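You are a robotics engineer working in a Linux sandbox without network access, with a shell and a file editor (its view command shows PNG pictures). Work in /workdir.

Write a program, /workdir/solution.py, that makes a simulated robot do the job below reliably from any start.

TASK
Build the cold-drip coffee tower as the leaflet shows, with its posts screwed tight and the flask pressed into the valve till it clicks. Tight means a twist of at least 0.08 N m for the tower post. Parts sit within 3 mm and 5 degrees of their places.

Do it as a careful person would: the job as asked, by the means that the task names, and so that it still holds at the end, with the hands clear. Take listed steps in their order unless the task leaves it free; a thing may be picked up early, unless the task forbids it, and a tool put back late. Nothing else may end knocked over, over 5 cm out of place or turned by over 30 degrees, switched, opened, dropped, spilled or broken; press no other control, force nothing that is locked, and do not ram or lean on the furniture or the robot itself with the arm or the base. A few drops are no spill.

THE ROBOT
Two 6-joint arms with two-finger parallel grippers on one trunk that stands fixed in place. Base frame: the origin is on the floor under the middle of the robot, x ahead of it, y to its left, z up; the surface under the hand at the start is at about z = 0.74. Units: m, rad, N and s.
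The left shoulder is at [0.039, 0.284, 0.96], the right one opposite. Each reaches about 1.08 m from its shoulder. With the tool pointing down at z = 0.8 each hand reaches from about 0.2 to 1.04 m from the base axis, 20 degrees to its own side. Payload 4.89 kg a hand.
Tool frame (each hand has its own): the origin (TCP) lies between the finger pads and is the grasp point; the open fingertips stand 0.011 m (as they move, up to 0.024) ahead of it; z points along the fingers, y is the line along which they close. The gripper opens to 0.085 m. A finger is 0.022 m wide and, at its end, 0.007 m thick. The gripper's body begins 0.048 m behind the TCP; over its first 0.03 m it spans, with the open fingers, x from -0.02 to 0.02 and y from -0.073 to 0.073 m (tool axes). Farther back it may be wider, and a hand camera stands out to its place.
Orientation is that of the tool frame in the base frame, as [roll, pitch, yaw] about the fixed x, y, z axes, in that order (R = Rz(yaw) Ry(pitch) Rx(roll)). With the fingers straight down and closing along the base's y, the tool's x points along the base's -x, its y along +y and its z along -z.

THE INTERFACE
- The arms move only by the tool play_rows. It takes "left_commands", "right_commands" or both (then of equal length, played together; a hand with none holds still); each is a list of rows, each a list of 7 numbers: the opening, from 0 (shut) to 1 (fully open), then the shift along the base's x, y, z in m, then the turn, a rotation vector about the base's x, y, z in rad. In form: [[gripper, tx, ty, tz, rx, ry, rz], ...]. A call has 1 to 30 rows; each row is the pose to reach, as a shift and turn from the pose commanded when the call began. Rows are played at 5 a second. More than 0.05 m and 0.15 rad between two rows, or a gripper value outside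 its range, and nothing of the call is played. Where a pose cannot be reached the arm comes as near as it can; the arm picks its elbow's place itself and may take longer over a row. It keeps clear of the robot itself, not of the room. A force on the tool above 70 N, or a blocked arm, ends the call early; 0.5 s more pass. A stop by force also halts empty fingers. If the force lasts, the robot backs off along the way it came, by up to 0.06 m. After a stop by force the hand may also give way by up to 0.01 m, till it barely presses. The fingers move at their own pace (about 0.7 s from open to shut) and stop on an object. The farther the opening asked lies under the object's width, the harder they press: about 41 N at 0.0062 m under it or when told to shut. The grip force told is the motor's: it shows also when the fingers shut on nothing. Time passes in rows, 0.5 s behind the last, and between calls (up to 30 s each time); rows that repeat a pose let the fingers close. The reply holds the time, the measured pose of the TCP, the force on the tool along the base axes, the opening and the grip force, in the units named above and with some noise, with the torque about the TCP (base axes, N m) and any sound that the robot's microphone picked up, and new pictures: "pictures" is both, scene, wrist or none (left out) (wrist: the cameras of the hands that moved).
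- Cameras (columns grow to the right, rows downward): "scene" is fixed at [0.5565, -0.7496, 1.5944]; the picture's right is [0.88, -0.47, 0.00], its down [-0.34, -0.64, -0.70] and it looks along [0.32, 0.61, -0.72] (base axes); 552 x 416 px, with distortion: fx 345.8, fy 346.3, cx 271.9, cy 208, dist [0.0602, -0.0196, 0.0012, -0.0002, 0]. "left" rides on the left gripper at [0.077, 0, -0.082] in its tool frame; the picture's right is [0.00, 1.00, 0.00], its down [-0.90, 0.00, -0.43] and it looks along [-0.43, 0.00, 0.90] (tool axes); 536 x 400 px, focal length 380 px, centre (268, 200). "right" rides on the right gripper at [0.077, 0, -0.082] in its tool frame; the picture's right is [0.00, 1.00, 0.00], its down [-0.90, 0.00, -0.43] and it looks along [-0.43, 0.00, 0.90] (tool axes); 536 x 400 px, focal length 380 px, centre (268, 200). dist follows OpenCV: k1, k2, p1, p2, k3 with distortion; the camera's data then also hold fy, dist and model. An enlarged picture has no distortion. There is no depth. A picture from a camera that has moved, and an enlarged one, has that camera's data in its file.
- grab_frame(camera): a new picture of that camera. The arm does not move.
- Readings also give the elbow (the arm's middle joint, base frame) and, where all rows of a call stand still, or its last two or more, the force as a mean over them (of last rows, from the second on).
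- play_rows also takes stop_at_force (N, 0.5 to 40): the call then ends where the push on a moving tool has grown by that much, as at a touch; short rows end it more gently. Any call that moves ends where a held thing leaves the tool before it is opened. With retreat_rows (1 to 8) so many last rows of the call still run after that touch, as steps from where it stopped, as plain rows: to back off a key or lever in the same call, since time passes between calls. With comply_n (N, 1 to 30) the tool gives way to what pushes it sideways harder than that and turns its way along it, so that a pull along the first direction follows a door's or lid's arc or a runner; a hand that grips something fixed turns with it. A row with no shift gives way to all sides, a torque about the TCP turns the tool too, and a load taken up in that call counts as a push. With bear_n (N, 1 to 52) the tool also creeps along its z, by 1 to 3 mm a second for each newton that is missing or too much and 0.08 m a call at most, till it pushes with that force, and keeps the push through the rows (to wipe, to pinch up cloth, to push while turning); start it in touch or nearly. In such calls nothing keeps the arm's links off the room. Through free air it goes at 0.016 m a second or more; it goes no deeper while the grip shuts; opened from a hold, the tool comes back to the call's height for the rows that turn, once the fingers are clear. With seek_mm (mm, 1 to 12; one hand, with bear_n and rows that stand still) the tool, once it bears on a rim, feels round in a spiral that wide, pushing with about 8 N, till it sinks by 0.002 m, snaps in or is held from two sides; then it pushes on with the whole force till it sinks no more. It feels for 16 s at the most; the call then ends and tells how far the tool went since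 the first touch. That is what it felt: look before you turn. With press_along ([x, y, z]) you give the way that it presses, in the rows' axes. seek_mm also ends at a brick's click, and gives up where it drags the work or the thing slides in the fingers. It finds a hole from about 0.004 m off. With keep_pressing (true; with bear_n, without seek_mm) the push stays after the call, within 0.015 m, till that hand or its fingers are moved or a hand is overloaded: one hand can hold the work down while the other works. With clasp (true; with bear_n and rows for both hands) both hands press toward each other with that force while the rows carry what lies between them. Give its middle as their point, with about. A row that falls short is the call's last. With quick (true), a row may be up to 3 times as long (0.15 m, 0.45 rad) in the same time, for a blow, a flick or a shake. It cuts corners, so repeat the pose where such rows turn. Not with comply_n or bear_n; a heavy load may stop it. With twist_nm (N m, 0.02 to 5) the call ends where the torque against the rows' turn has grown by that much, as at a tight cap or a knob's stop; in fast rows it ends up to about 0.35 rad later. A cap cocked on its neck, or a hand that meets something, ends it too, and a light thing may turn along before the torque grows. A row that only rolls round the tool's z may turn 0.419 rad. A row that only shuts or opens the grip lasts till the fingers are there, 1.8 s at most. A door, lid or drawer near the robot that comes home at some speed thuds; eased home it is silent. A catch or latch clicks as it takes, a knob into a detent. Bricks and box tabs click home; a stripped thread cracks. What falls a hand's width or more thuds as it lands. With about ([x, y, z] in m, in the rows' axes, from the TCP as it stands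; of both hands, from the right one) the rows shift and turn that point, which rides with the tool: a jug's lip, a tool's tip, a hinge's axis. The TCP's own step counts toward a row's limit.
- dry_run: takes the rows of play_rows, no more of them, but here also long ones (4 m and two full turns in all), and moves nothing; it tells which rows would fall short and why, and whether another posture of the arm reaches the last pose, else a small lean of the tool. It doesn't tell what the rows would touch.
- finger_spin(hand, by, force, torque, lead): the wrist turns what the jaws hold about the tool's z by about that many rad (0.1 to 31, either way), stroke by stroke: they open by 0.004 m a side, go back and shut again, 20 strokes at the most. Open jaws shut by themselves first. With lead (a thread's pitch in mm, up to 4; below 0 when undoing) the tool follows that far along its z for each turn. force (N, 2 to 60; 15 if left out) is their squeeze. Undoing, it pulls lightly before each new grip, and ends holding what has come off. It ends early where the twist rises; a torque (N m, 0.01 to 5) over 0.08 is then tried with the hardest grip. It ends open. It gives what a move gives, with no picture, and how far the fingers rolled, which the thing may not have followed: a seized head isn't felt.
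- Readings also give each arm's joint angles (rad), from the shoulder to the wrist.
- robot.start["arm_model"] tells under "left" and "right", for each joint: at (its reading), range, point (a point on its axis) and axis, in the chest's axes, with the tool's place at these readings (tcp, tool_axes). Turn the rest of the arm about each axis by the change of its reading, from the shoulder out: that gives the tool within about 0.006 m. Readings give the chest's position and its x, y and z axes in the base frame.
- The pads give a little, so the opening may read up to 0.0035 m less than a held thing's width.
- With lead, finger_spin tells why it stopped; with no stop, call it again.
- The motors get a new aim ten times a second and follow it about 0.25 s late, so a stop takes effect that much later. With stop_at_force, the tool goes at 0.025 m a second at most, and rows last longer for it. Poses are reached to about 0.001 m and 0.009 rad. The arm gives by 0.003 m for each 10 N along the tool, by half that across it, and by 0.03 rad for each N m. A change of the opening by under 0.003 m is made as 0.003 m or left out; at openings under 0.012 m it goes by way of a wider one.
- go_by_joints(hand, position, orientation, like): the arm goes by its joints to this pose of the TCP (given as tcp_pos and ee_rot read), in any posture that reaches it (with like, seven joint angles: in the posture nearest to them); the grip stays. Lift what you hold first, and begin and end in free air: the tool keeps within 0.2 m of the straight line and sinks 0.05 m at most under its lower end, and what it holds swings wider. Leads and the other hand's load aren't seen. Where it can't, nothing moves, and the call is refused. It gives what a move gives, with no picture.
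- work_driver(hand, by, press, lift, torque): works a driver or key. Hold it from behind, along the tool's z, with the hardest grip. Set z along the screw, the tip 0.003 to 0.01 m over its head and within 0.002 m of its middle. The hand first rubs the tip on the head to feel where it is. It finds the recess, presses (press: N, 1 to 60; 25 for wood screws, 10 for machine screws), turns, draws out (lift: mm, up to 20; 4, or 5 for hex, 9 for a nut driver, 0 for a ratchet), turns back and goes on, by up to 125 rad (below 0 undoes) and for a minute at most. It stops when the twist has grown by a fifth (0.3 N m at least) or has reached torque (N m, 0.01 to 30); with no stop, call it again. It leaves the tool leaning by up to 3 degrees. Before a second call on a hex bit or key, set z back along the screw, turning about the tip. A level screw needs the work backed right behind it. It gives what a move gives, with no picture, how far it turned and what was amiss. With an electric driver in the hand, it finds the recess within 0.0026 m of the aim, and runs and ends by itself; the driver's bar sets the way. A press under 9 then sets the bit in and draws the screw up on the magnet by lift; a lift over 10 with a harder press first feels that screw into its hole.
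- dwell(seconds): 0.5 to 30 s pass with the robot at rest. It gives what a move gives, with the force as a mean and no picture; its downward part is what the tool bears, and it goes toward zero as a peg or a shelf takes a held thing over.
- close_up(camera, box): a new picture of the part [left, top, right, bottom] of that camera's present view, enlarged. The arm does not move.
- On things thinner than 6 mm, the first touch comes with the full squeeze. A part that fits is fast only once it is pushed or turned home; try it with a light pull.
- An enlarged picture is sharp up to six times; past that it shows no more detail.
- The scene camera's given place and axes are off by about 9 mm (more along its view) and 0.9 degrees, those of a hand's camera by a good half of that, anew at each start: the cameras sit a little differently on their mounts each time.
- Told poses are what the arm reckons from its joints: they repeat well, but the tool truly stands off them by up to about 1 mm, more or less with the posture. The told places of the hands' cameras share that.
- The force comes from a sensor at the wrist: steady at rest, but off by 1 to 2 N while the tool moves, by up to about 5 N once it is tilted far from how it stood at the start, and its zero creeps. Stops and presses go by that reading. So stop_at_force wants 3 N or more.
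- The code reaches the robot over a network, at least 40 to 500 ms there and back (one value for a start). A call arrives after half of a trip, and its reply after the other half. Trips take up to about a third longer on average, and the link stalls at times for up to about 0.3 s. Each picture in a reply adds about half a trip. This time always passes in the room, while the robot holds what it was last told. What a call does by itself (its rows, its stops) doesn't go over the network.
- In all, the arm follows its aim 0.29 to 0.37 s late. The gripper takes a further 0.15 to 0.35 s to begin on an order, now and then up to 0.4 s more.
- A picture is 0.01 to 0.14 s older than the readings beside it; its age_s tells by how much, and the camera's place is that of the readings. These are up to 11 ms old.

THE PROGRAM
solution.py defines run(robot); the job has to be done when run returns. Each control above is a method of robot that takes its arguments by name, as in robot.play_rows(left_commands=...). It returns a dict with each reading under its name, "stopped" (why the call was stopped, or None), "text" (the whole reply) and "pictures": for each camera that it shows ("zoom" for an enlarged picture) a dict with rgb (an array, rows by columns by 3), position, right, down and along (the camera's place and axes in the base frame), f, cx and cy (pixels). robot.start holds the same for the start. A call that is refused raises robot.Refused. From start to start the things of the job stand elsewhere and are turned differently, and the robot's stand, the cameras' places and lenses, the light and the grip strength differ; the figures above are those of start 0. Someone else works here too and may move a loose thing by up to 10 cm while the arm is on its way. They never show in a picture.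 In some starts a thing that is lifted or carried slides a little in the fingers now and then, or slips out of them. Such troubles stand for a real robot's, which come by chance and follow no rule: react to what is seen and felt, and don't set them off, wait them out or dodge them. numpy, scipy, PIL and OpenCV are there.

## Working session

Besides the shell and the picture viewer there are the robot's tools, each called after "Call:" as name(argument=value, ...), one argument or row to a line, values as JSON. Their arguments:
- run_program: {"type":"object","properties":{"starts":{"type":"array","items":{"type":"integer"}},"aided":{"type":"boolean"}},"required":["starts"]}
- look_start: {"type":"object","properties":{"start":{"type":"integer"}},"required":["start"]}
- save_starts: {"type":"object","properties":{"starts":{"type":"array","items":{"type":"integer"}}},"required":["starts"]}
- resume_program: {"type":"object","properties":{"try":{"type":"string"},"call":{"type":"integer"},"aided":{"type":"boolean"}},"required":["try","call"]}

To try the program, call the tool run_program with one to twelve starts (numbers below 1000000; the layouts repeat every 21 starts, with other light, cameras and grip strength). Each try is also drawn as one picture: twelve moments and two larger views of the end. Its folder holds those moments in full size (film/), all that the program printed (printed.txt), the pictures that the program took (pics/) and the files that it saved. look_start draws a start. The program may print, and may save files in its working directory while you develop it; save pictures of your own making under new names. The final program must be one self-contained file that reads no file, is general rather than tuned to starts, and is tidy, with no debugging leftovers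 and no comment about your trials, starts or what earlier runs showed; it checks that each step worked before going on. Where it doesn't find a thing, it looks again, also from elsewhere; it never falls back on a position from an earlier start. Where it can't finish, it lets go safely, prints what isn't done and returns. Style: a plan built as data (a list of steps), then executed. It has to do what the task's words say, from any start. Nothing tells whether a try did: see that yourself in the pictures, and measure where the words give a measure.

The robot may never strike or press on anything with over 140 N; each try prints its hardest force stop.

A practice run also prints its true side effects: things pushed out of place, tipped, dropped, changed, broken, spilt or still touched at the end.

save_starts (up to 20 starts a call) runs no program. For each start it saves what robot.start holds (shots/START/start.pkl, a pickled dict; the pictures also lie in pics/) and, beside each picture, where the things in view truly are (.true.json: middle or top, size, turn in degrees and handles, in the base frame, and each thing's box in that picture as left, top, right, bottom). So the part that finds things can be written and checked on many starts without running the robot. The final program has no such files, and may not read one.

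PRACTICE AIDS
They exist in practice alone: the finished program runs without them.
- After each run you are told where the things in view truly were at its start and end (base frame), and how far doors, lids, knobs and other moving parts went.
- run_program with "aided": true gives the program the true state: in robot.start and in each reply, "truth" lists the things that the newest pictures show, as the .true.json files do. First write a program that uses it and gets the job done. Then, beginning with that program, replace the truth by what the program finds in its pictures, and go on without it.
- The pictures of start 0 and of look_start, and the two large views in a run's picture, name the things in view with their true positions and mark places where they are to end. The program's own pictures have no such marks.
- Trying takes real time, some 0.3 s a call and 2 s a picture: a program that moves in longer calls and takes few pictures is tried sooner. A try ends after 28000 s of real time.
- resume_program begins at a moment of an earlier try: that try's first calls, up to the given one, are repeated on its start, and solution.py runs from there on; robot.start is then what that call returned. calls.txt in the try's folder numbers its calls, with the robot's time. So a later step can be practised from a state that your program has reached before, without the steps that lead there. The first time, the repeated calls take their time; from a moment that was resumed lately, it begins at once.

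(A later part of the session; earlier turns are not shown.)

View /workdir/v/a.png

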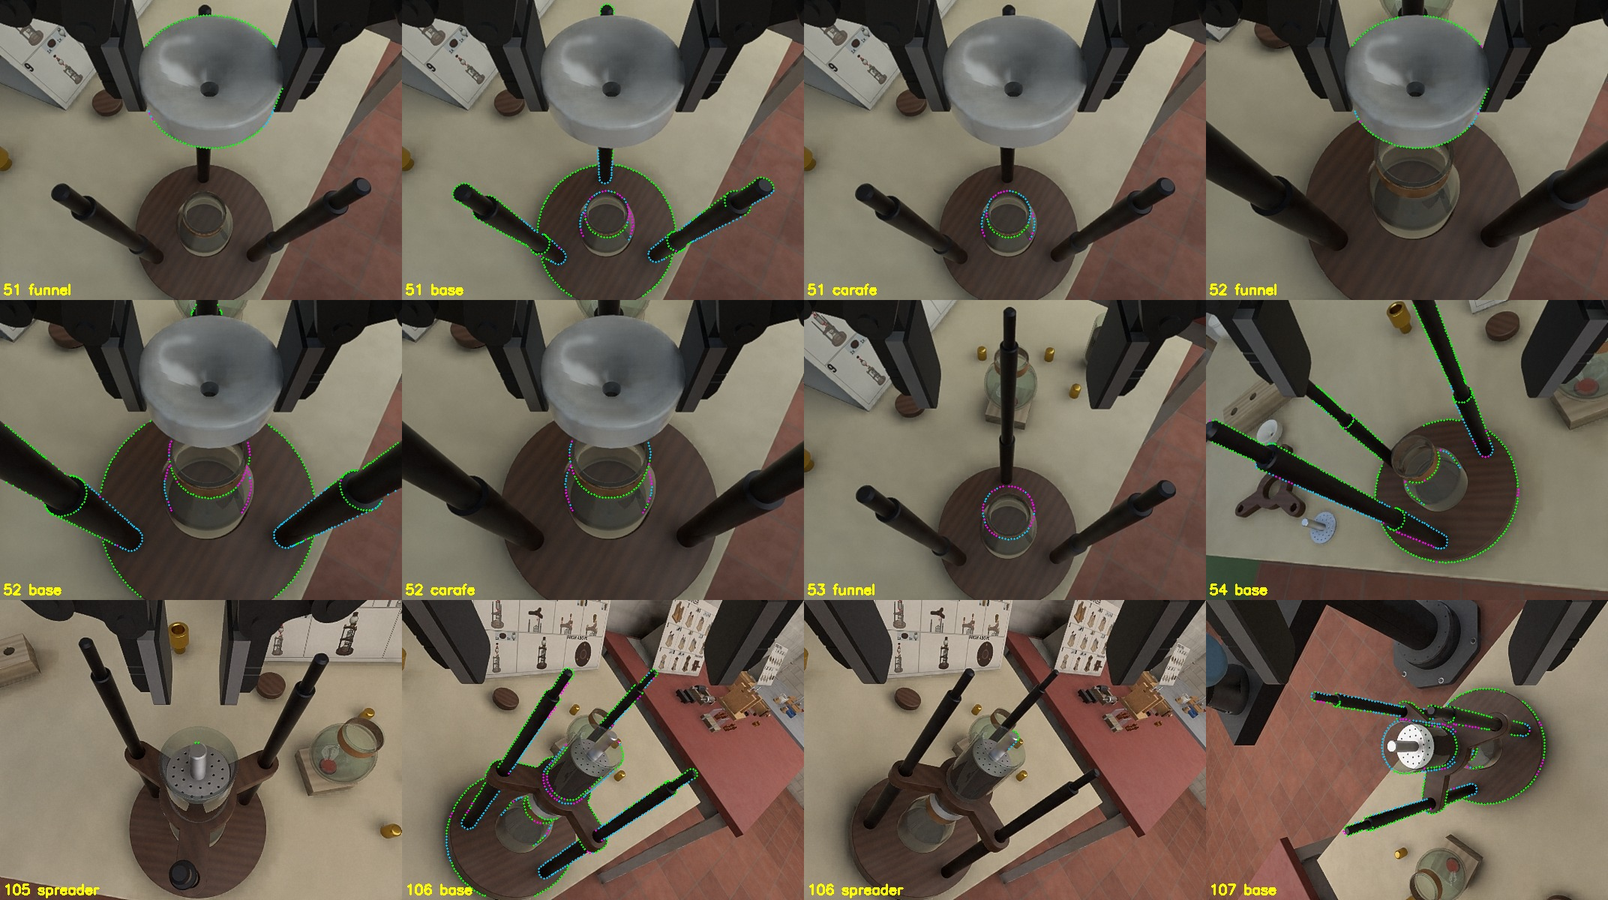

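```bash
cd /workdir; awk '$1==225{f=1} $1==234{f=0} f' runs/023_start1/trace.txt | cut -c1-250; cat > v/t.py <<'E'
import pickle,sys
for n in list(range(52,58))+[88]:
    d=pickle.load(open('runs/023_start1/view%03d.pkl'%n,'rb')); print(n,[(x['name'][:12],x['centre'],x['tilt']) for x in d['truth'] if 'funnel' in x['name'] or 'carafe' in x['name']])
E
python3 v/t.py; rm -f v/a.png; ls runs/023_start1/pics | head -5; ls runs/023_start1/pics | wc -l
```

```text
225 t849 r play_r 3 [ 0.   0.  -8.8] p [713.6 -19.  882.5] F [-1.   0.1  0.7] T [-0.01, -0.15, 0.01] w53.3 
      off [ 0.2  0.3 -0.4] [ 3.6 -1.9  0. ]
226 t850 r play_r 3 [-0. -0. -0.] p [713.6 -19.  882.7] F [-1.  -0.2  0.7] T [0.03, -0.14, 0.01] w53.3 
      off [ 0.2  0.3 -0.2] [ 3.6 -1.9  0. ]
227 t853 r play_r 7 [  0.    0.  -12.7] p [713.3 -19.3 874.4] F [-1.4 -0.4  2.2] T [0.02, -0.16, 0.0] w53.3 {'stopped': "stopped in row 7 (right hand): the force on the tool changed by as much as was asked; the commanded pose now lies on the row's li
228 t854 r play_r 3 [-0. -0. -1.] p [713.3 -19.3 874.4] F [-1.1 -0.4  3.6] T [0.03, -0.1, 0.01] w53.3 
      off [0. 0. 1.] [-1.1  1.7  0. ]
229 t856 r play_r 2 [0. 0. 0.] p [713.4 -19.3 873.6] F [-1.  -0.4  1.1] T [0.05, -0.14, 0.02] w62.3 
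      off [0.1 0.  0.2] [-1.1  1.7  0. ]
230 t859 r play_r 15 [ 1.000e-01 -0.000e+00  2.168e+02] p [ 713.3  -19.6 1090.6] F [-1.2 -0.2  0. ] T [0.03, -0.16, -0.01] w62.3 
      off [-0.1 -0.3  0.4] [-3.4 -0.3 -0. ]
231 t860 r play_r 1 [0. 0. 0.] p [ 713.3  -19.6 1090.3] F [-1.4 -0.2  0. ] T [0.03, -0.18, -0.01] w62.3 
      off [-0.1 -0.3  0.1] [-4.5  1.4 -0. ]
232 t864 r play_r 12 [-46.5 -80.4 -55.8] p [ 666.7 -100.  1035.1] F [-1.1  0.   0.1] T [0.0, -0.16, -0.11] w85.3 
      off [-0.1 -0.3  0.7] [-1.5 -6.6 -4.4]
233 t865 r play_r 1 [0. 0. 0.] p [ 666.6  -99.9 1035. ] F [-1.  0.  0.] T [0.01, -0.15, -0.1] w85.3 
      off [-0.2 -0.2  0.6] [-1.5 -6.6 -6.4]
52 [('glass carafe', [0.713, -0.019, 0.808], 0), ('china funnel', [0.713, -0.018, 0.918], 0)]
53 [('glass carafe', [0.711, -0.02, 0.808], 0), ('china funnel', [0.839, 0.35, 0.751], 0)]
54 [('glass carafe', [0.711, -0.02, 0.808], 0), ('china funnel', [0.839, 0.35, 0.751], 0)]
55 [('glass carafe', [0.711, -0.02, 0.808], 0), ('china funnel', [0.839, 0.35, 0.751], 0)]
56 [('glass carafe', [0.711, -0.02, 0.808], 0), ('china funnel', [0.839, 0.35, 0.751], 0)]
57 [('glass carafe', [0.711, -0.02, 0.808], 0), ('china funnel', [0.839, 0.35, 0.751], 0)]
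88 [('glass carafe', [0.711, -0.02, 0.808], 0), ('china funnel', [0.839, 0.35, 0.751], 0)]
000_left.json
000_left.png
000_right.json
000_right.png
000_scene.json
306
```

```bash
cd /workdir; grep -E "set down|take " runs/023_start1/log.txt | cut -c1-100 | head -12; awk '$1==212' runs/023_start1/trace.txt | cut -c1-120; awk '$1==340{f=1} $1==346{f=0} f' runs/023_start1/trace.txt | cut -c1-150 | grep -v "^  *off"; rm -f v/a.png; ls runs/023_start1/film; ls runs/023_start1/pics | sed -n '100,112p' | tr '\n' ' '; cat > v/t.py <<'E'
import pickle,sys
for n in (47,48,49,50,51,52,53,54,55):
    d=pickle.load(open('runs/023_start1/view%03d.pkl'%n,'rb')); print(n,[(x['name'][-7:],x['centre'],x['yaw']) for x in d['truth'] if any(k in x['name'] for k in('funnel','carafe','base','holder'))])
E
python3 v/t.py
```

```text
50/20 take funnel right tilt 0.00 under
64/23 set down funnel [0.670 -0.215 0.740] True [0.6 0.6 -0.1]
66/23 take spreader left tilt 0.00 under
79/26 set down spreader [0.655 0.175 0.740] True [0.2 0.8 0.0]
91/28 take post left tilt 25.00 over
121/33 take post left tilt 25.00 over
150/38 take post left tilt 12.00 over
180/43 take carafe right tilt 0.00 under
207/48 take funnel right tilt 0.00 under
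321/88 take funnel left tilt 0.00 under
345/93 take large holder left tilt 25.00 under
371/97 take cup right tilt 0.00 under
212 t820 r play_r 2 [0. 0. 0.] p [ 670.7 -214.3  764.5] F [-1.5 -0.2  0.9] T [0.02, -0.22, 0.01] w53.6 
340 t1212 l play_r 3 [-0. -0. -0.] p [711.8 -19.  883. ] F [ 0.2 -0.7  0.4] T [0.1, 0.04, 0.02] w52.9 
341 t1214 l play_r 7 [  0.    0.  -12.9] p [712.  -19.1 874.8] F [-0.4 -0.7  1.1] T [0.14, -0.03, 0.02] w52.9 {'stopped': "stopped in row 7 (left hand
342 t1216 l play_r 3 [-0. -0. -1.] p [712.  -19.  874.8] F [-0.1 -0.8  3. ] T [0.11, -0.01, 0.02] w52.9 
343 t1217 l play_r 2 [0. 0. 0.] p [711.4 -19.  873.8] F [ 0.1 -0.6  1.1] T [0.09, 0.03, 0.02] w61.9 
344 t1221 l play_r 15 [ -0.6   0.6 216.5] p [ 710.6  -18.5 1090.3] F [ 0.3 -0.2  0.4] T [0.02, 0.06, 0.0] w61.9 
345 t1222 l play_r 1 [0. 0. 0.] p [ 710.6  -18.6 1090.7] F [-0.1 -0.8  0.3] T [0.12, -0.01, 0.0] w61.9 
00_0s.png
01_38s.png
02_75s.png
03_115s.png
04_195s.png
05_315s.png
06_465s.png
07_772s.png
08_1069s.png
09_1390s.png
10_1544s.png
11_1785s.png
232_right.png 245_right.json 245_right.png 247_right.json 247_right.png 252_right.json 252_right.png 255_right.json 255_right.png 259_right.json 259_right.png 271_right.json 271_right.png 47 [('er base', [0.712, -0.02, 0.752], 94.0), (' holder', [0.739, 0.299, 0.747], -90.0), (' holder', [0.809, 0.649, 0.747], -7.0), (' carafe', [0.713, -0.02, 0.864], 112.0), (' funnel', [0.67, -0.214, 0.751], 155.0)]
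48 [('er base', [0.712, -0.02, 0.752], 94.0), (' holder', [0.739, 0.299, 0.747], -90.0), (' holder', [0.809, 0.649, 0.747], -7.0), (' carafe', [0.713, -0.019, 0.808], 113.0), (' funnel', [0.67, -0.214, 0.751], 155.0)]
49 [('er base', [0.712, -0.02, 0.752], 94.0), (' holder', [0.739, 0.299, 0.747], -90.0), (' holder', [0.809, 0.649, 0.747], -7.0), (' carafe', [0.713, -0.019, 0.808], 113.0), (' funnel', [0.67, -0.214, 0.751], 155.0)]
50 [('er base', [0.712, -0.02, 0.752], 94.0), (' holder', [0.739, 0.299, 0.747], -90.0), (' holder', [0.809, 0.649, 0.747], -7.0), (' carafe', [0.713, -0.019, 0.808], 113.0), (' funnel', [0.67, -0.214, 0.751], 155.0)]
51 [('er base', [0.712, -0.02, 0.752], 94.0), (' holder', [0.739, 0.299, 0.747], -90.0), (' holder', [0.809, 0.649, 0.747], -7.0), (' carafe', [0.713, -0.019, 0.808], 113.0), (' funnel', [0.711, -0.019, 1.076], 77.0)]
52 [('er base', [0.712, -0.02, 0.752], 94.0), (' holder', [0.739, 0.299, 0.747], -90.0), (' holder', [0.809, 0.649, 0.747], -7.0), (' carafe', [0.713, -0.019, 0.808], 113.0), (' funnel', [0.713, -0.018, 0.918], 77.0)]
53 [('er base', [0.712, -0.02, 0.752], 94.0), (' holder', [0.739, 0.299, 0.747], -90.0), (' holder', [0.809, 0.649, 0.747], -7.0), (' carafe', [0.711, -0.02, 0.808], 110.0), (' funnel', [0.839, 0.35, 0.751], 56.0)]
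54 [('er base', [0.712, -0.02, 0.752], 94.0), (' holder', [0.739, 0.299, 0.747], -90.0), (' holder', [0.809, 0.649, 0.747], -7.0), (' carafe', [0.711, -0.02, 0.808], 110.0), (' funnel', [0.839, 0.35, 0.751], 56.0)]
55 [('er base', [0.712, -0.02, 0.752], 94.0), (' holder', [0.739, 0.299, 0.747], -90.0), (' holder', [0.809, 0.649, 0.747], -7.0), (' carafe', [0.711, -0.02, 0.808], 110.0), (' funnel', [0.839, 0.35, 0.751], 56.0)]
```

```bash
cd /workdir; ls; wc -l src/*
```

```text
__pycache__
base_lib.py
build.sh
col.py
dev.py
dry.py
ds.py
ed.py
exp1.py
exp2.py
exp3.py
exp4.py
fixL0.npy
k.py
kin.py
lib.py
mk.sh
mont.py
pics
plan_test.py
prof.py
runs
shots
solution.py
src
start0
stats.py
survey_test.py
t.py
tools_list.py
v
vis0.py
  104 src/a_geometry.py
  186 src/b_robot_shape.py
  165 src/c_parts.py
  340 src/d_vision.py
  101 src/e_arm.py
  119 src/f_bench.py
  137 src/g_grips.py
  242 src/h_hands.py
  378 src/i_build.py
   51 src/j_plan.py
 1823 total
```

```bash
cd /workdir; cat src/a_geometry.py src/c_parts.py
```

```text
"""Builds the cold-drip coffee tower of the leaflet with two arms and their hand cameras."""
import heapq
from dataclasses import dataclass, field, replace
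from functools import cache, cached_property
from itertools import chain

import cv2
import numpy as np
from scipy.ndimage import gaussian_filter1d, map_coordinates
from scipy.optimize import least_squares
from scipy.spatial.transform import Rotation, Slerp

# ---------------------------------------------------------------- frames

MM = 0.001
TABLE = 0.74
UP = np.array([0.0, 0.0, 1.0])
FINGERS_DOWN = np.diag([-1.0, 1.0, -1.0])
norm = np.linalg.norm


class Trouble(Exception):
    """A step did not go as planned."""


def turn(vector):
    return Rotation.from_rotvec(vector).as_matrix()


def turn_of(matrix):
    return Rotation.from_matrix(matrix).as_rotvec()


def yawed(angle):
    return turn(np.multiply.outer(angle, UP))


def pitched(angle):
    return turn(np.multiply.outer(angle, [0.0, -1.0, 0.0]))


def level(angle):
    return np.array([np.cos(angle), np.sin(angle), 0.0])


def bearing(vector):
    return np.arctan2(vector[1], vector[0])


def wrapped(angle, period=2 * np.pi):
    return (angle + period / 2) % period - period / 2


def swing(start, end):
    """The smallest rotation that takes one unit vector to another."""
    axis = np.cross(start, end)
    if norm(axis) < 1e-9:
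        return np.eye(3) if start @ end > 0 else turn([np.pi, 0, 0])
    return turn(axis / norm(axis) * np.arctan2(norm(axis), start @ end))


@dataclass
class Pose:
    """A place and an orientation, or a stack of them."""
    p: np.ndarray
    R: np.ndarray = field(default_factory=lambda: np.eye(3))

    def __matmul__(self, other):
        return Pose(self.p + np.einsum('...ij,...j->...i', self.R, other.p), self.R @ other.R)

    def __getitem__(self, index):
        return Pose(self.p[index], self.R[index])

    def inverse(self):
        back = np.swapaxes(self.R, -1, -2)
        return Pose(-np.einsum('...ij,...j->...i', back, self.p), back)

    def shifted(self, by):
        return Pose(self.p + by, self.R)

    def spun(self, angles):
        """Turned about its own z."""
        return self @ Pose(np.zeros(np.shape(angles) + (3,)), yawed(angles))

    def place(self, points):
        return np.asarray(points) @ np.swapaxes(self.R, -1, -2) + (self.p if self.p.ndim == 1 else self.p[:, None])

    @property
    def axis(self):
        return self.R[..., 2]

    @property
    def yaw(self):
        return bearing(self.R[:, 0])

    @property
    def tilt(self):
        return np.arccos(np.clip(self.R[2, 2], -1, 1))


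def stacked(poses):
    return Pose(np.array([pose.p for pose in poses]), np.array([pose.R for pose in poses]))


# ---------------------------------------------------------------- the parts (measures in mm, z up from the lowest point)

HOLE_CIRCLE = 74
THIRDS = np.arange(3) * 2 * np.pi / 3


@dataclass
class Solid:
    """A convex piece of a part. The drums are the cylinders that stand for it as an obstacle."""
    colour: str
    points: np.ndarray
    drums: list


def ring(radius, z, at=(0, 0), count=48):
    angles = np.arange(count) * 2 * np.pi / count
    radius *= 1 + np.pi ** 2 / 3 / count ** 2
    return np.c_[at[0] + radius * np.cos(angles), at[1] + radius * np.sin(angles), np.full(count, z)] * MM


def turned(colour, *profile):
    """A solid of revolution from pairs of radius and height."""
    radii, heights = np.array(profile, float).T * MM
    levels = np.linspace(heights[0], heights[-1], 2 + int(np.ptp(radii) / 0.006))
    drums = [[0, 0, (low + high) / 2, *UP, np.interp(np.linspace(low, high), heights, radii).max(), (high - low) / 2]
             for low, high in zip(levels, levels[1:])]
    return Solid(colour, np.vstack([ring(*pair) for pair in profile]), drums)


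def rod(radius, low, high):
    return [(radius, z) for z in np.linspace(low, high, 6)]


def bulb(radius):
    return [(radius * np.sin(angle), 64.3 - radius * np.cos(angle)) for angle in np.linspace(0.28, 2.2, 12)]


def vessel(outer, inner, top):
    """Glass, which shows its colour only within its inner wall, and a neck in a sleeve."""
    return [turned(None, *outer), replace(turned('glass', *inner), drums=[]),
            turned('tan', (24.5, top - 18.8), (24.5, top - 4)), turned(None, (24, top - 4), (24, top))]


def hole(radius, z, at=(0, 0)):
    return Solid('hole', ring(radius, z, at, 24), [])


def box(length, width, height):
    corners = [(x, y, z) for x in (-length / 2, length / 2) for y in (-width / 2, width / 2) for z in (0, height)]
    drums = [[x * MM, y * MM, height / 2 * MM, *UP, 0.023, height / 2 * MM]
             for x in np.linspace(18 - length / 2, length / 2 - 18, round(length / 35)) for y in (-17, 17)]
    return Solid('pine', np.array(corners) * MM, drums)


def holder(hub_radius, half_width=13.8, height=15):
    points = np.vstack([ring(half_width, z, (x, 0), 32) for x in (20, 47, HOLE_CIRCLE) for z in (0, height)])
    half = (HOLE_CIRCLE + half_width) / 2 * MM
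    return [turned('wood', (hub_radius, 0), (hub_radius, height))] + [
        Solid('wood', points @ yawed(angle).T,
              [[*(level(angle) * half + UP * height / 2 * MM), *level(angle), half_width * MM, half]]) for angle in THIRDS]


def spread_out(points, spacing):
    """As few of the points as leave no gap wider than the spacing."""
    chosen, gaps = [], np.ones(len(points))
    while gaps.max() > spacing:
        chosen.append(points[gaps.argmax()])
        gaps = np.minimum(gaps, norm(points - chosen[-1], axis=1))
    return np.array(chosen)


@dataclass
class Zone:
    """Where the jaws can take a part: its width there, the fingertips' lowest height and the way out from its axis."""
    width: float
    floor: float
    out: float = 0


class Kind:
    """A kind of part. It is round, or looks the same from a number of sides."""

    def __init__(self, name, solids, *zones, sides=0, leans=()):
        self.name, self.solids, self.zones, self.sides, self.leans = name, solids, zones, sides, leans
        self.points = np.vstack([solid.points for solid in solids])
        self.drums = np.array([drum for solid in solids for drum in solid.drums])
        self.height, self.radius = self.points[:, 2].max(), norm(self.points[:, :2], axis=1).max()
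        self.skin = spread_out(self.points, 0.02)
        self.middle = np.array([0, 0, self.height / 2])
        self.probes = {solid.colour: self.inner_points(solid.colour) for solid in solids if solid.colour not in (None, 'step')}

    def inner_points(self, colour):
        inner = []
        for points in [solid.points for solid in self.solids if solid.colour == colour]:
            shrunk = (points - points.mean(0)) * np.clip(1 - 0.01 / (np.ptp(points, axis=0) + 1e-6), 0.2, 1)
            inner += [points.mean(0) + shrunk, points.mean(0) + shrunk / 2]
        return spread_out(np.vstack(inner), np.ptp(np.vstack(inner), axis=0).max() / 6)

    def resting(self, tilt):
        """Its pose on the table, leaning by that much."""
        return Pose((TABLE - (self.points @ pitched(tilt)[2]).min()) * UP, pitched(tilt))

    @cached_property
    def stances(self):
        """The poses in which it may come to rest."""
        if self.sides or self.leans:
            return [self.resting(tilt) for tilt in self.leans or [0]]
        profile = np.c_[norm(self.points[:, :2], axis=1), self.points[:, 2]]
        hull = cv2.convexHull(np.vstack([profile, profile * [-1, 1]]).round(4).astype(np.float32))[:, 0]
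        sides = np.roll(hull, -1, 0) - hull
        return [self.resting(np.arctan2(abs(up), out)) for out, up in sides if up >= 0 and np.hypot(out, up) > 0.014]


BASE = Kind('base', [turned('wood', (96, 0), (96, 22.5), (95.5, 23.5), (94.5, 24))]
            + [hole(4.5, 24, HOLE_CIRCLE * level(angle)) for angle in THIRDS], sides=3)
POST = Kind('post', [turned(None, (4, 0), (4, 7.5)), turned('black', *rod(9, 7.5, 134.5)),
                     turned('black', *rod(6.5, 134.5, 269), (5.5, 270)), turned('black', (4, 270), (4, 295.5), (2.7, 297)),
                     Solid('step', ring(9, 134.5), []), Solid('step', ring(6.5, 269), [])],
            Zone(13, 240), Zone(18, 100))
CARAFE = Kind('carafe', vessel([(37, 0), (37, 38), (24, 80.5)], [(34, 4), (34, 38), (21, 80.5)], 100), Zone(49, 82))
FUNNEL = Kind('funnel', [turned('white', (20.3, 0), (20.3, 7)), turned('white', (27, 7), (27, 21), (26, 22))], Zone(54, 4))
LARGE_HOLDER = Kind('large holder', holder(36.7), Zone(27.6, 2, 48), sides=3)
SMALL_HOLDER = Kind('small holder', holder(28.6), Zone(27.6, 2, 42), sides=3)
CUP = Kind('cup', [turned(None, (20, 0), (20, 18)), turned('grounds', (24.8, 21), (24.8, 74)),
                   turned('glass', (28, 18), (28, 98))], Zone(56, 74))
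SPREADER = Kind('spreader', [turned('steel', (24, 0), (24, 3)), turned('steel', (6, 3), (6, 43), (5, 44))], Zone(12, 26))
FINIAL = Kind('finial', [turned('brass', (9, 0), (9, 18.5), (8.5, 20.7), (7.2, 22.3), (4.5, 23.2))], Zone(18, 4))
VALVE = Kind('valve', [turned('brass', (11.5, 0), (11.5, 24)), turned('brass', (19, 24), (19, 51.2), (18.2, 52))],
             Zone(38, 28))
FLASK = Kind('flask', [turned('red', (10.7, 0), (11.8, 1.5), (11.8, 21)),
                       *vessel(bulb(42.5) + [(24, 104.5)], bulb(39.1) + [(21, 104)], 125)],
             Zone(49, 105), leans=np.radians([65, 83, 101]).tolist())
LID = Kind('lid', [turned('wood', (20.3, 0), (20.3, 8)), turned('wood', (26, 8), (26, 17.3), (25.1, 19.2), (23, 20))],
           Zone(52, 3))
RACK = Kind('rack', [box(170, 70, 40)], sides=2)
RACK_PLACES = np.array([(x, 0, 6) for x in (-55, 0, 55)]) * MM
FULL_RACK = Kind('rack of posts', RACK.solids + [Solid(solid.colour, solid.points + place, [])
                                                 for place in RACK_PLACES for solid in POST.solids], sides=2)
BLOCK = Kind('block', [box(70, 70, 24), hole(12.5, 24)], sides=4)


@dataclass(eq=False)
class Thing:
    """Its state is one of loose, held, lost, built and fixed."""
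    kind: Kind
    pose: Pose
    state: str = 'loose'

    @property
    def middle(self):
        return self.pose.place(self.kind.middle)

    def drums(self):
        drums = self.kind.drums
        return np.c_[self.pose.place(drums[:, :3]), drums[:, 3:6] @ self.pose.R.T, drums[:, 6:]]

    def settle(self):
        """Puts a lying part in the stance on the table that it is nearly in, and tells whether there is one."""
        for stance in self.kind.stances:
            pose = Pose(np.zeros(3), yawed(bearing(-self.pose.axis))) @ stance
            offset = self.middle - pose.place(self.kind.middle)
            if abs(stance.axis[2]) < 0.99 and abs(stance.tilt - self.pose.tilt) < 0.07 and abs(offset[2]) < 0.006:
                self.pose = pose.shifted(offset * [1, 1, 0])
                return True
        return False
```

```bash
cd /workdir; cat src/b_robot_shape.py
```

```text
# ---------------------------------------------------------------- the robot's shape and reach

SIDES = {'left': 1.0, 'right': -1.0}
SHOULDER = np.array([0.06, -0.42, 0.96])
UPPER_ARM, FOREARM, WRIST_ASIDE, WRIST_LINK, TOOL_LENGTH = 0.425, 0.392, 0.134, 0.100, 0.242
JOINT_LOW = np.array([-2.5, -1.2, 0.30, -0.9, 0.50, -2.88])
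JOINT_HIGH = np.array([2.5, 1.8, 2.62, 4.6, 2.64, 2.88])
FULL_OPENING = 0.085
CAMERA = Pose(np.array([0.077, 0.0, -0.082]), pitched(np.arcsin(0.43)) @ yawed(np.pi / 2))
LINK_RADII = np.array([0.045] * 4 + [0.041] * 8)


def shoulder(side):
    return SHOULDER * [1, -SIDES[side], 1]


def posture(side, tools):
    """Joint angles (nan where out of reach) and the middles of the spheres that make up the links."""
    mirror = np.array([1.0, -SIDES[side], 1.0])
    R = tools.R * np.outer(mirror, mirror)
    z = R[:, :, 2]
    wrist = tools.p * mirror - TOOL_LENGTH * z - SHOULDER
    with np.errstate(invalid='ignore'):
        pan = np.arctan2(wrist[:, 1], wrist[:, 0]) - np.arcsin(WRIST_ASIDE / np.hypot(wrist[:, 0], wrist[:, 1]))
        ahead = np.stack([np.cos(pan), np.sin(pan), 0 * pan], 1)
        aside = np.cross(UP, ahead)
        pitch = np.arctan2((z * ahead).sum(1), -z[:, 2])
        link = np.cos(pitch)[:, None] * ahead + np.sin(pitch)[:, None] * UP
        knuckle = wrist - WRIST_LINK * link
        out, high = (knuckle * ahead).sum(1), knuckle[:, 2]
        bend = np.arccos((out ** 2 + high ** 2 - UPPER_ARM ** 2 - FOREARM ** 2) / (2 * UPPER_ARM * FOREARM))
        lean = np.arctan2(out, high) - np.arctan2(FOREARM * np.sin(bend), UPPER_ARM + FOREARM * np.cos(bend))
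        joints = np.stack([pan, lean, bend, lean + bend + pitch, np.arccos(np.clip((z * aside).sum(1), -1, 1)),
                           np.arctan2((link * R[:, :, 1]).sum(1), -(link * R[:, :, 0]).sum(1))], 1)
    elbow = UPPER_ARM * (np.sin(lean)[:, None] * ahead + np.cos(lean)[:, None] * UP) + 0.007 * aside
    end = knuckle - 0.127 * aside
    middles = [end + share * (elbow - end) for share in (0.12, 0.26, 0.42, 0.6)]
    middles += [end + offset * aside for offset in (-0.025, 0.02, 0.07)]
    middles += [knuckle + offset * link for offset in (-0.025, 0.015, 0.055)] + [wrist, wrist - 0.025 * z]
    return joints, (np.stack(middles, 1) + SHOULDER) * mirror


def joint_slack(joints):
    return np.nan_to_num(np.minimum(joints - JOINT_LOW, JOINT_HIGH - joints).min(1), nan=-1.0)


def fingertip(opening):
    """How far the fingertips stand ahead of the tool's origin."""
    return np.sqrt(0.05715 ** 2 - (opening / 2 - 0.0057) ** 2) - 0.0327


def hand_spheres(opening, closing=0.0):
    """Rows of x, y, z and radius in the tool's frame, with the fingers as long as they get in closing by so much."""
    half, tip = opening / 2 / MM, fingertip(opening - closing) / MM
    spheres = [(0, 0, z, 39) for z in (-135, -160, -190, -215)]
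    spheres += [(0, y, z, 18) for y, z in ((0, -66), (-24, -88), (24, -88))]
    spheres += [(28 * np.cos(a), 28 * np.sin(a), -114, 10) for a in np.arange(0.4, 6.3, 0.785)]
    spheres += [(-46, y, z, 10) for y in (-10, 10) for z in (-92, -115)]
    spheres += [(80, 0, -103, 20), (55, 0, -116, 8)]
    for sign in (-1, 1):
        spheres += [(x, sign * (half + 3.5), tip - 3.5, 3.8) for x in (-7.5, 7.5)]
        spheres += [(x, sign * (half + 7), tip - back, 7) for x in (-4, 4) for back in (14, 30)]
        spheres += [(x, sign * (half + 10), tip - 46, 9) for x in (-8, 8)]
        low, high = np.array([half + 28, tip - 52]), np.array([58 + half / 7, -68 - half / 2.2])
        for y, z in (low, (low + high) / 2, high):
            spheres += [(x, sign * y, z, 8) for x in (-7, 7)]
    return np.array(spheres, float) * MM


def depth_outside(points, drums):
    """Distance of points from the nearest of some cylinders (rows of middle, axis, radius and half length)."""
    if not len(drums):
        return np.ones(points.shape[:-1])
    flat = points.reshape(-1, 3)
    middles, axes = drums[:, :3], drums[:, 3:6]
    along = flat @ axes.T - (middles * axes).sum(1)
    squared = (flat ** 2).sum(1)[:, None] - 2 * flat @ middles.T + (middles ** 2).sum(1)
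    out = np.sqrt(np.maximum(squared - along ** 2, 0)) - drums[:, 6]
    over = np.abs(along) - drums[:, 7]
    depth = np.where((out > 0) & (over > 0), np.hypot(out, over), np.maximum(out, over))
    return depth.min(1).reshape(points.shape[:-1])


@dataclass
class Space:
    """What an arm has to keep clear of, and the spheres that ride with its tool."""
    side: str
    drums: np.ndarray
    spheres: np.ndarray

    def clearance(self, tools, table=True):
        """The smallest gap at each of the poses; -1 where the arm can't take the pose."""
        joints, links = posture(self.side, tools)
        gaps = np.full(len(joints), -1.0)
        radii = np.r_[self.spheres[:, 3], LINK_RADII]
        usable = np.flatnonzero(joint_slack(joints) > 0)
        for part in np.array_split(usable, len(usable) // 100 + 1):
            hand = tools[part].place(self.spheres[:, :3])
            points = np.concatenate([hand, links[part]], 1)
            depth = depth_outside(points, self.drums)
            if table:
                depth = np.minimum(depth, points[..., 2] - TABLE)
            own = norm(hand[:, :, None] - links[part, None, :5], axis=-1) - self.spheres[:, 3:] - LINK_RADII[:5]
            gaps[part] = np.minimum((depth - radii).min(1), own.min((1, 2), initial=1.0))
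        return gaps


# ---------------------------------------------------------------- routes

ROOMY = 0.025


def straight(start, end, step=0.01):
    count = int(max(norm(end.p - start.p) / step, norm(turn_of(end.R @ start.R.T)) / 0.1)) + 2
    share = np.linspace(0, 1, count)[:, None]
    return Pose(start.p + share * (end.p - start.p), turn(share * turn_of(end.R @ start.R.T)) @ start.R)


def find_route(space, start, goal):
    """A clear chain of tool poses. It turns about the vertical as far as it can, so that a load stays upright."""
    change = goal.R @ start.R.T
    lean = turn_of(swing(change.T @ UP, UP))
    twist = turn_of(change @ turn(lean).T)[2]
    ends = stacked([start, goal])
    joints = posture(space.side, ends)[0]
    wanted = SIDES[space.side] * np.nan_to_num(np.diff(joints[:, 5] - joints[:, 0])[0])
    twist = min(twist + 2 * np.pi * np.arange(-1, 2), key=lambda angle: abs(angle - wanted))
    sweep = 0.08 * (abs(twist) + norm(lean))
    end_gaps = space.clearance(ends)

    def poses(states):
        return Pose(states[:, :3], yawed(states[:, 3] * twist) @ turn(states[:, 3:] * lean) @ start.R)

    def is_clear(states):
        need = np.full(len(states), room)
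        for end, gap in zip(ends.p, end_gaps):
            need = np.minimum(need, max(gap - 0.002, -0.004) + 0.2 * norm(states[:, :3] - end, axis=1))
        return space.clearance(poses(states)) >= need

    def between(a, b):
        count = int(max(norm(b[:3] - a[:3]) / 0.012, abs(b[3] - a[3]) * sweep / 0.008)) + 2
        return np.linspace(a, b, count)

    nodes, room = np.array([[*start.p, 0], [*goal.p, 1]]), ROOMY
    if is_clear(between(*nodes)[1:]).all():
        return poses(between(*nodes))
    random = np.random.default_rng(0)
    extra = [[*(end + rise * UP), share] for end in ends.p for rise in (0, 0.04, 0.09, 0.15, 0.22, 0.3)
             for share in (0, 0.5, 1)]
    for spread, room in ((0.08, ROOMY), (0.2, ROOMY), (0.1, 0.012), (0.3, 0.007)):
        cloud = random.uniform([*(ends.p.min(0) - spread), -0.2], [*(ends.p.max(0) + spread), 1.2], (250, 4))
        cloud[:, 3] = cloud[:, 3].clip(0, 1)
        cloud = np.array(extra + list(cloud))
        cloud = cloud[(cloud[:, 0] > 0.42) & (cloud[:, 0] < max(0.95, *ends.p[:, 0]) + 0.001)]
        nodes = np.vstack([nodes[:2], cloud[is_clear(cloud)][:130]])
        way = cheapest_chain(nodes * [1, 1, 1, sweep], lambda i, j: is_clear(between(nodes[i], nodes[j])[1:]).all())
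        if way:
            return poses(np.vstack([nodes[:1]] + [between(nodes[i], nodes[j])[1:] for i, j in zip(way, way[1:])]))
    raise Trouble('no clear way for the %s arm' % space.side)


def cheapest_chain(nodes, is_open, budget=500):
    """A* from node 0 to node 1 over all links, which are only checked when they are needed."""
    cost = norm(nodes[:, None] - nodes, axis=-1) + 0.02
    queue, came_from = [(0.0, 0.0, 0, None)], {}
    while queue and budget:
        _, so_far, node, before = heapq.heappop(queue)
        if node in came_from:
            continue
        if before is not None:
            budget -= 1
            if not is_open(before, node):
                continue
        came_from[node] = before
        if node == 1:
            way = [1]
            while way[0]:
                way.insert(0, came_from[way[0]])
            return way
        for other in range(len(nodes)):
            if other not in came_from:
                total = so_far + cost[node, other]
                heapq.heappush(queue, (total + 1.3 * cost[other, 1] * (other != 1), total, other, node))
    return None
```

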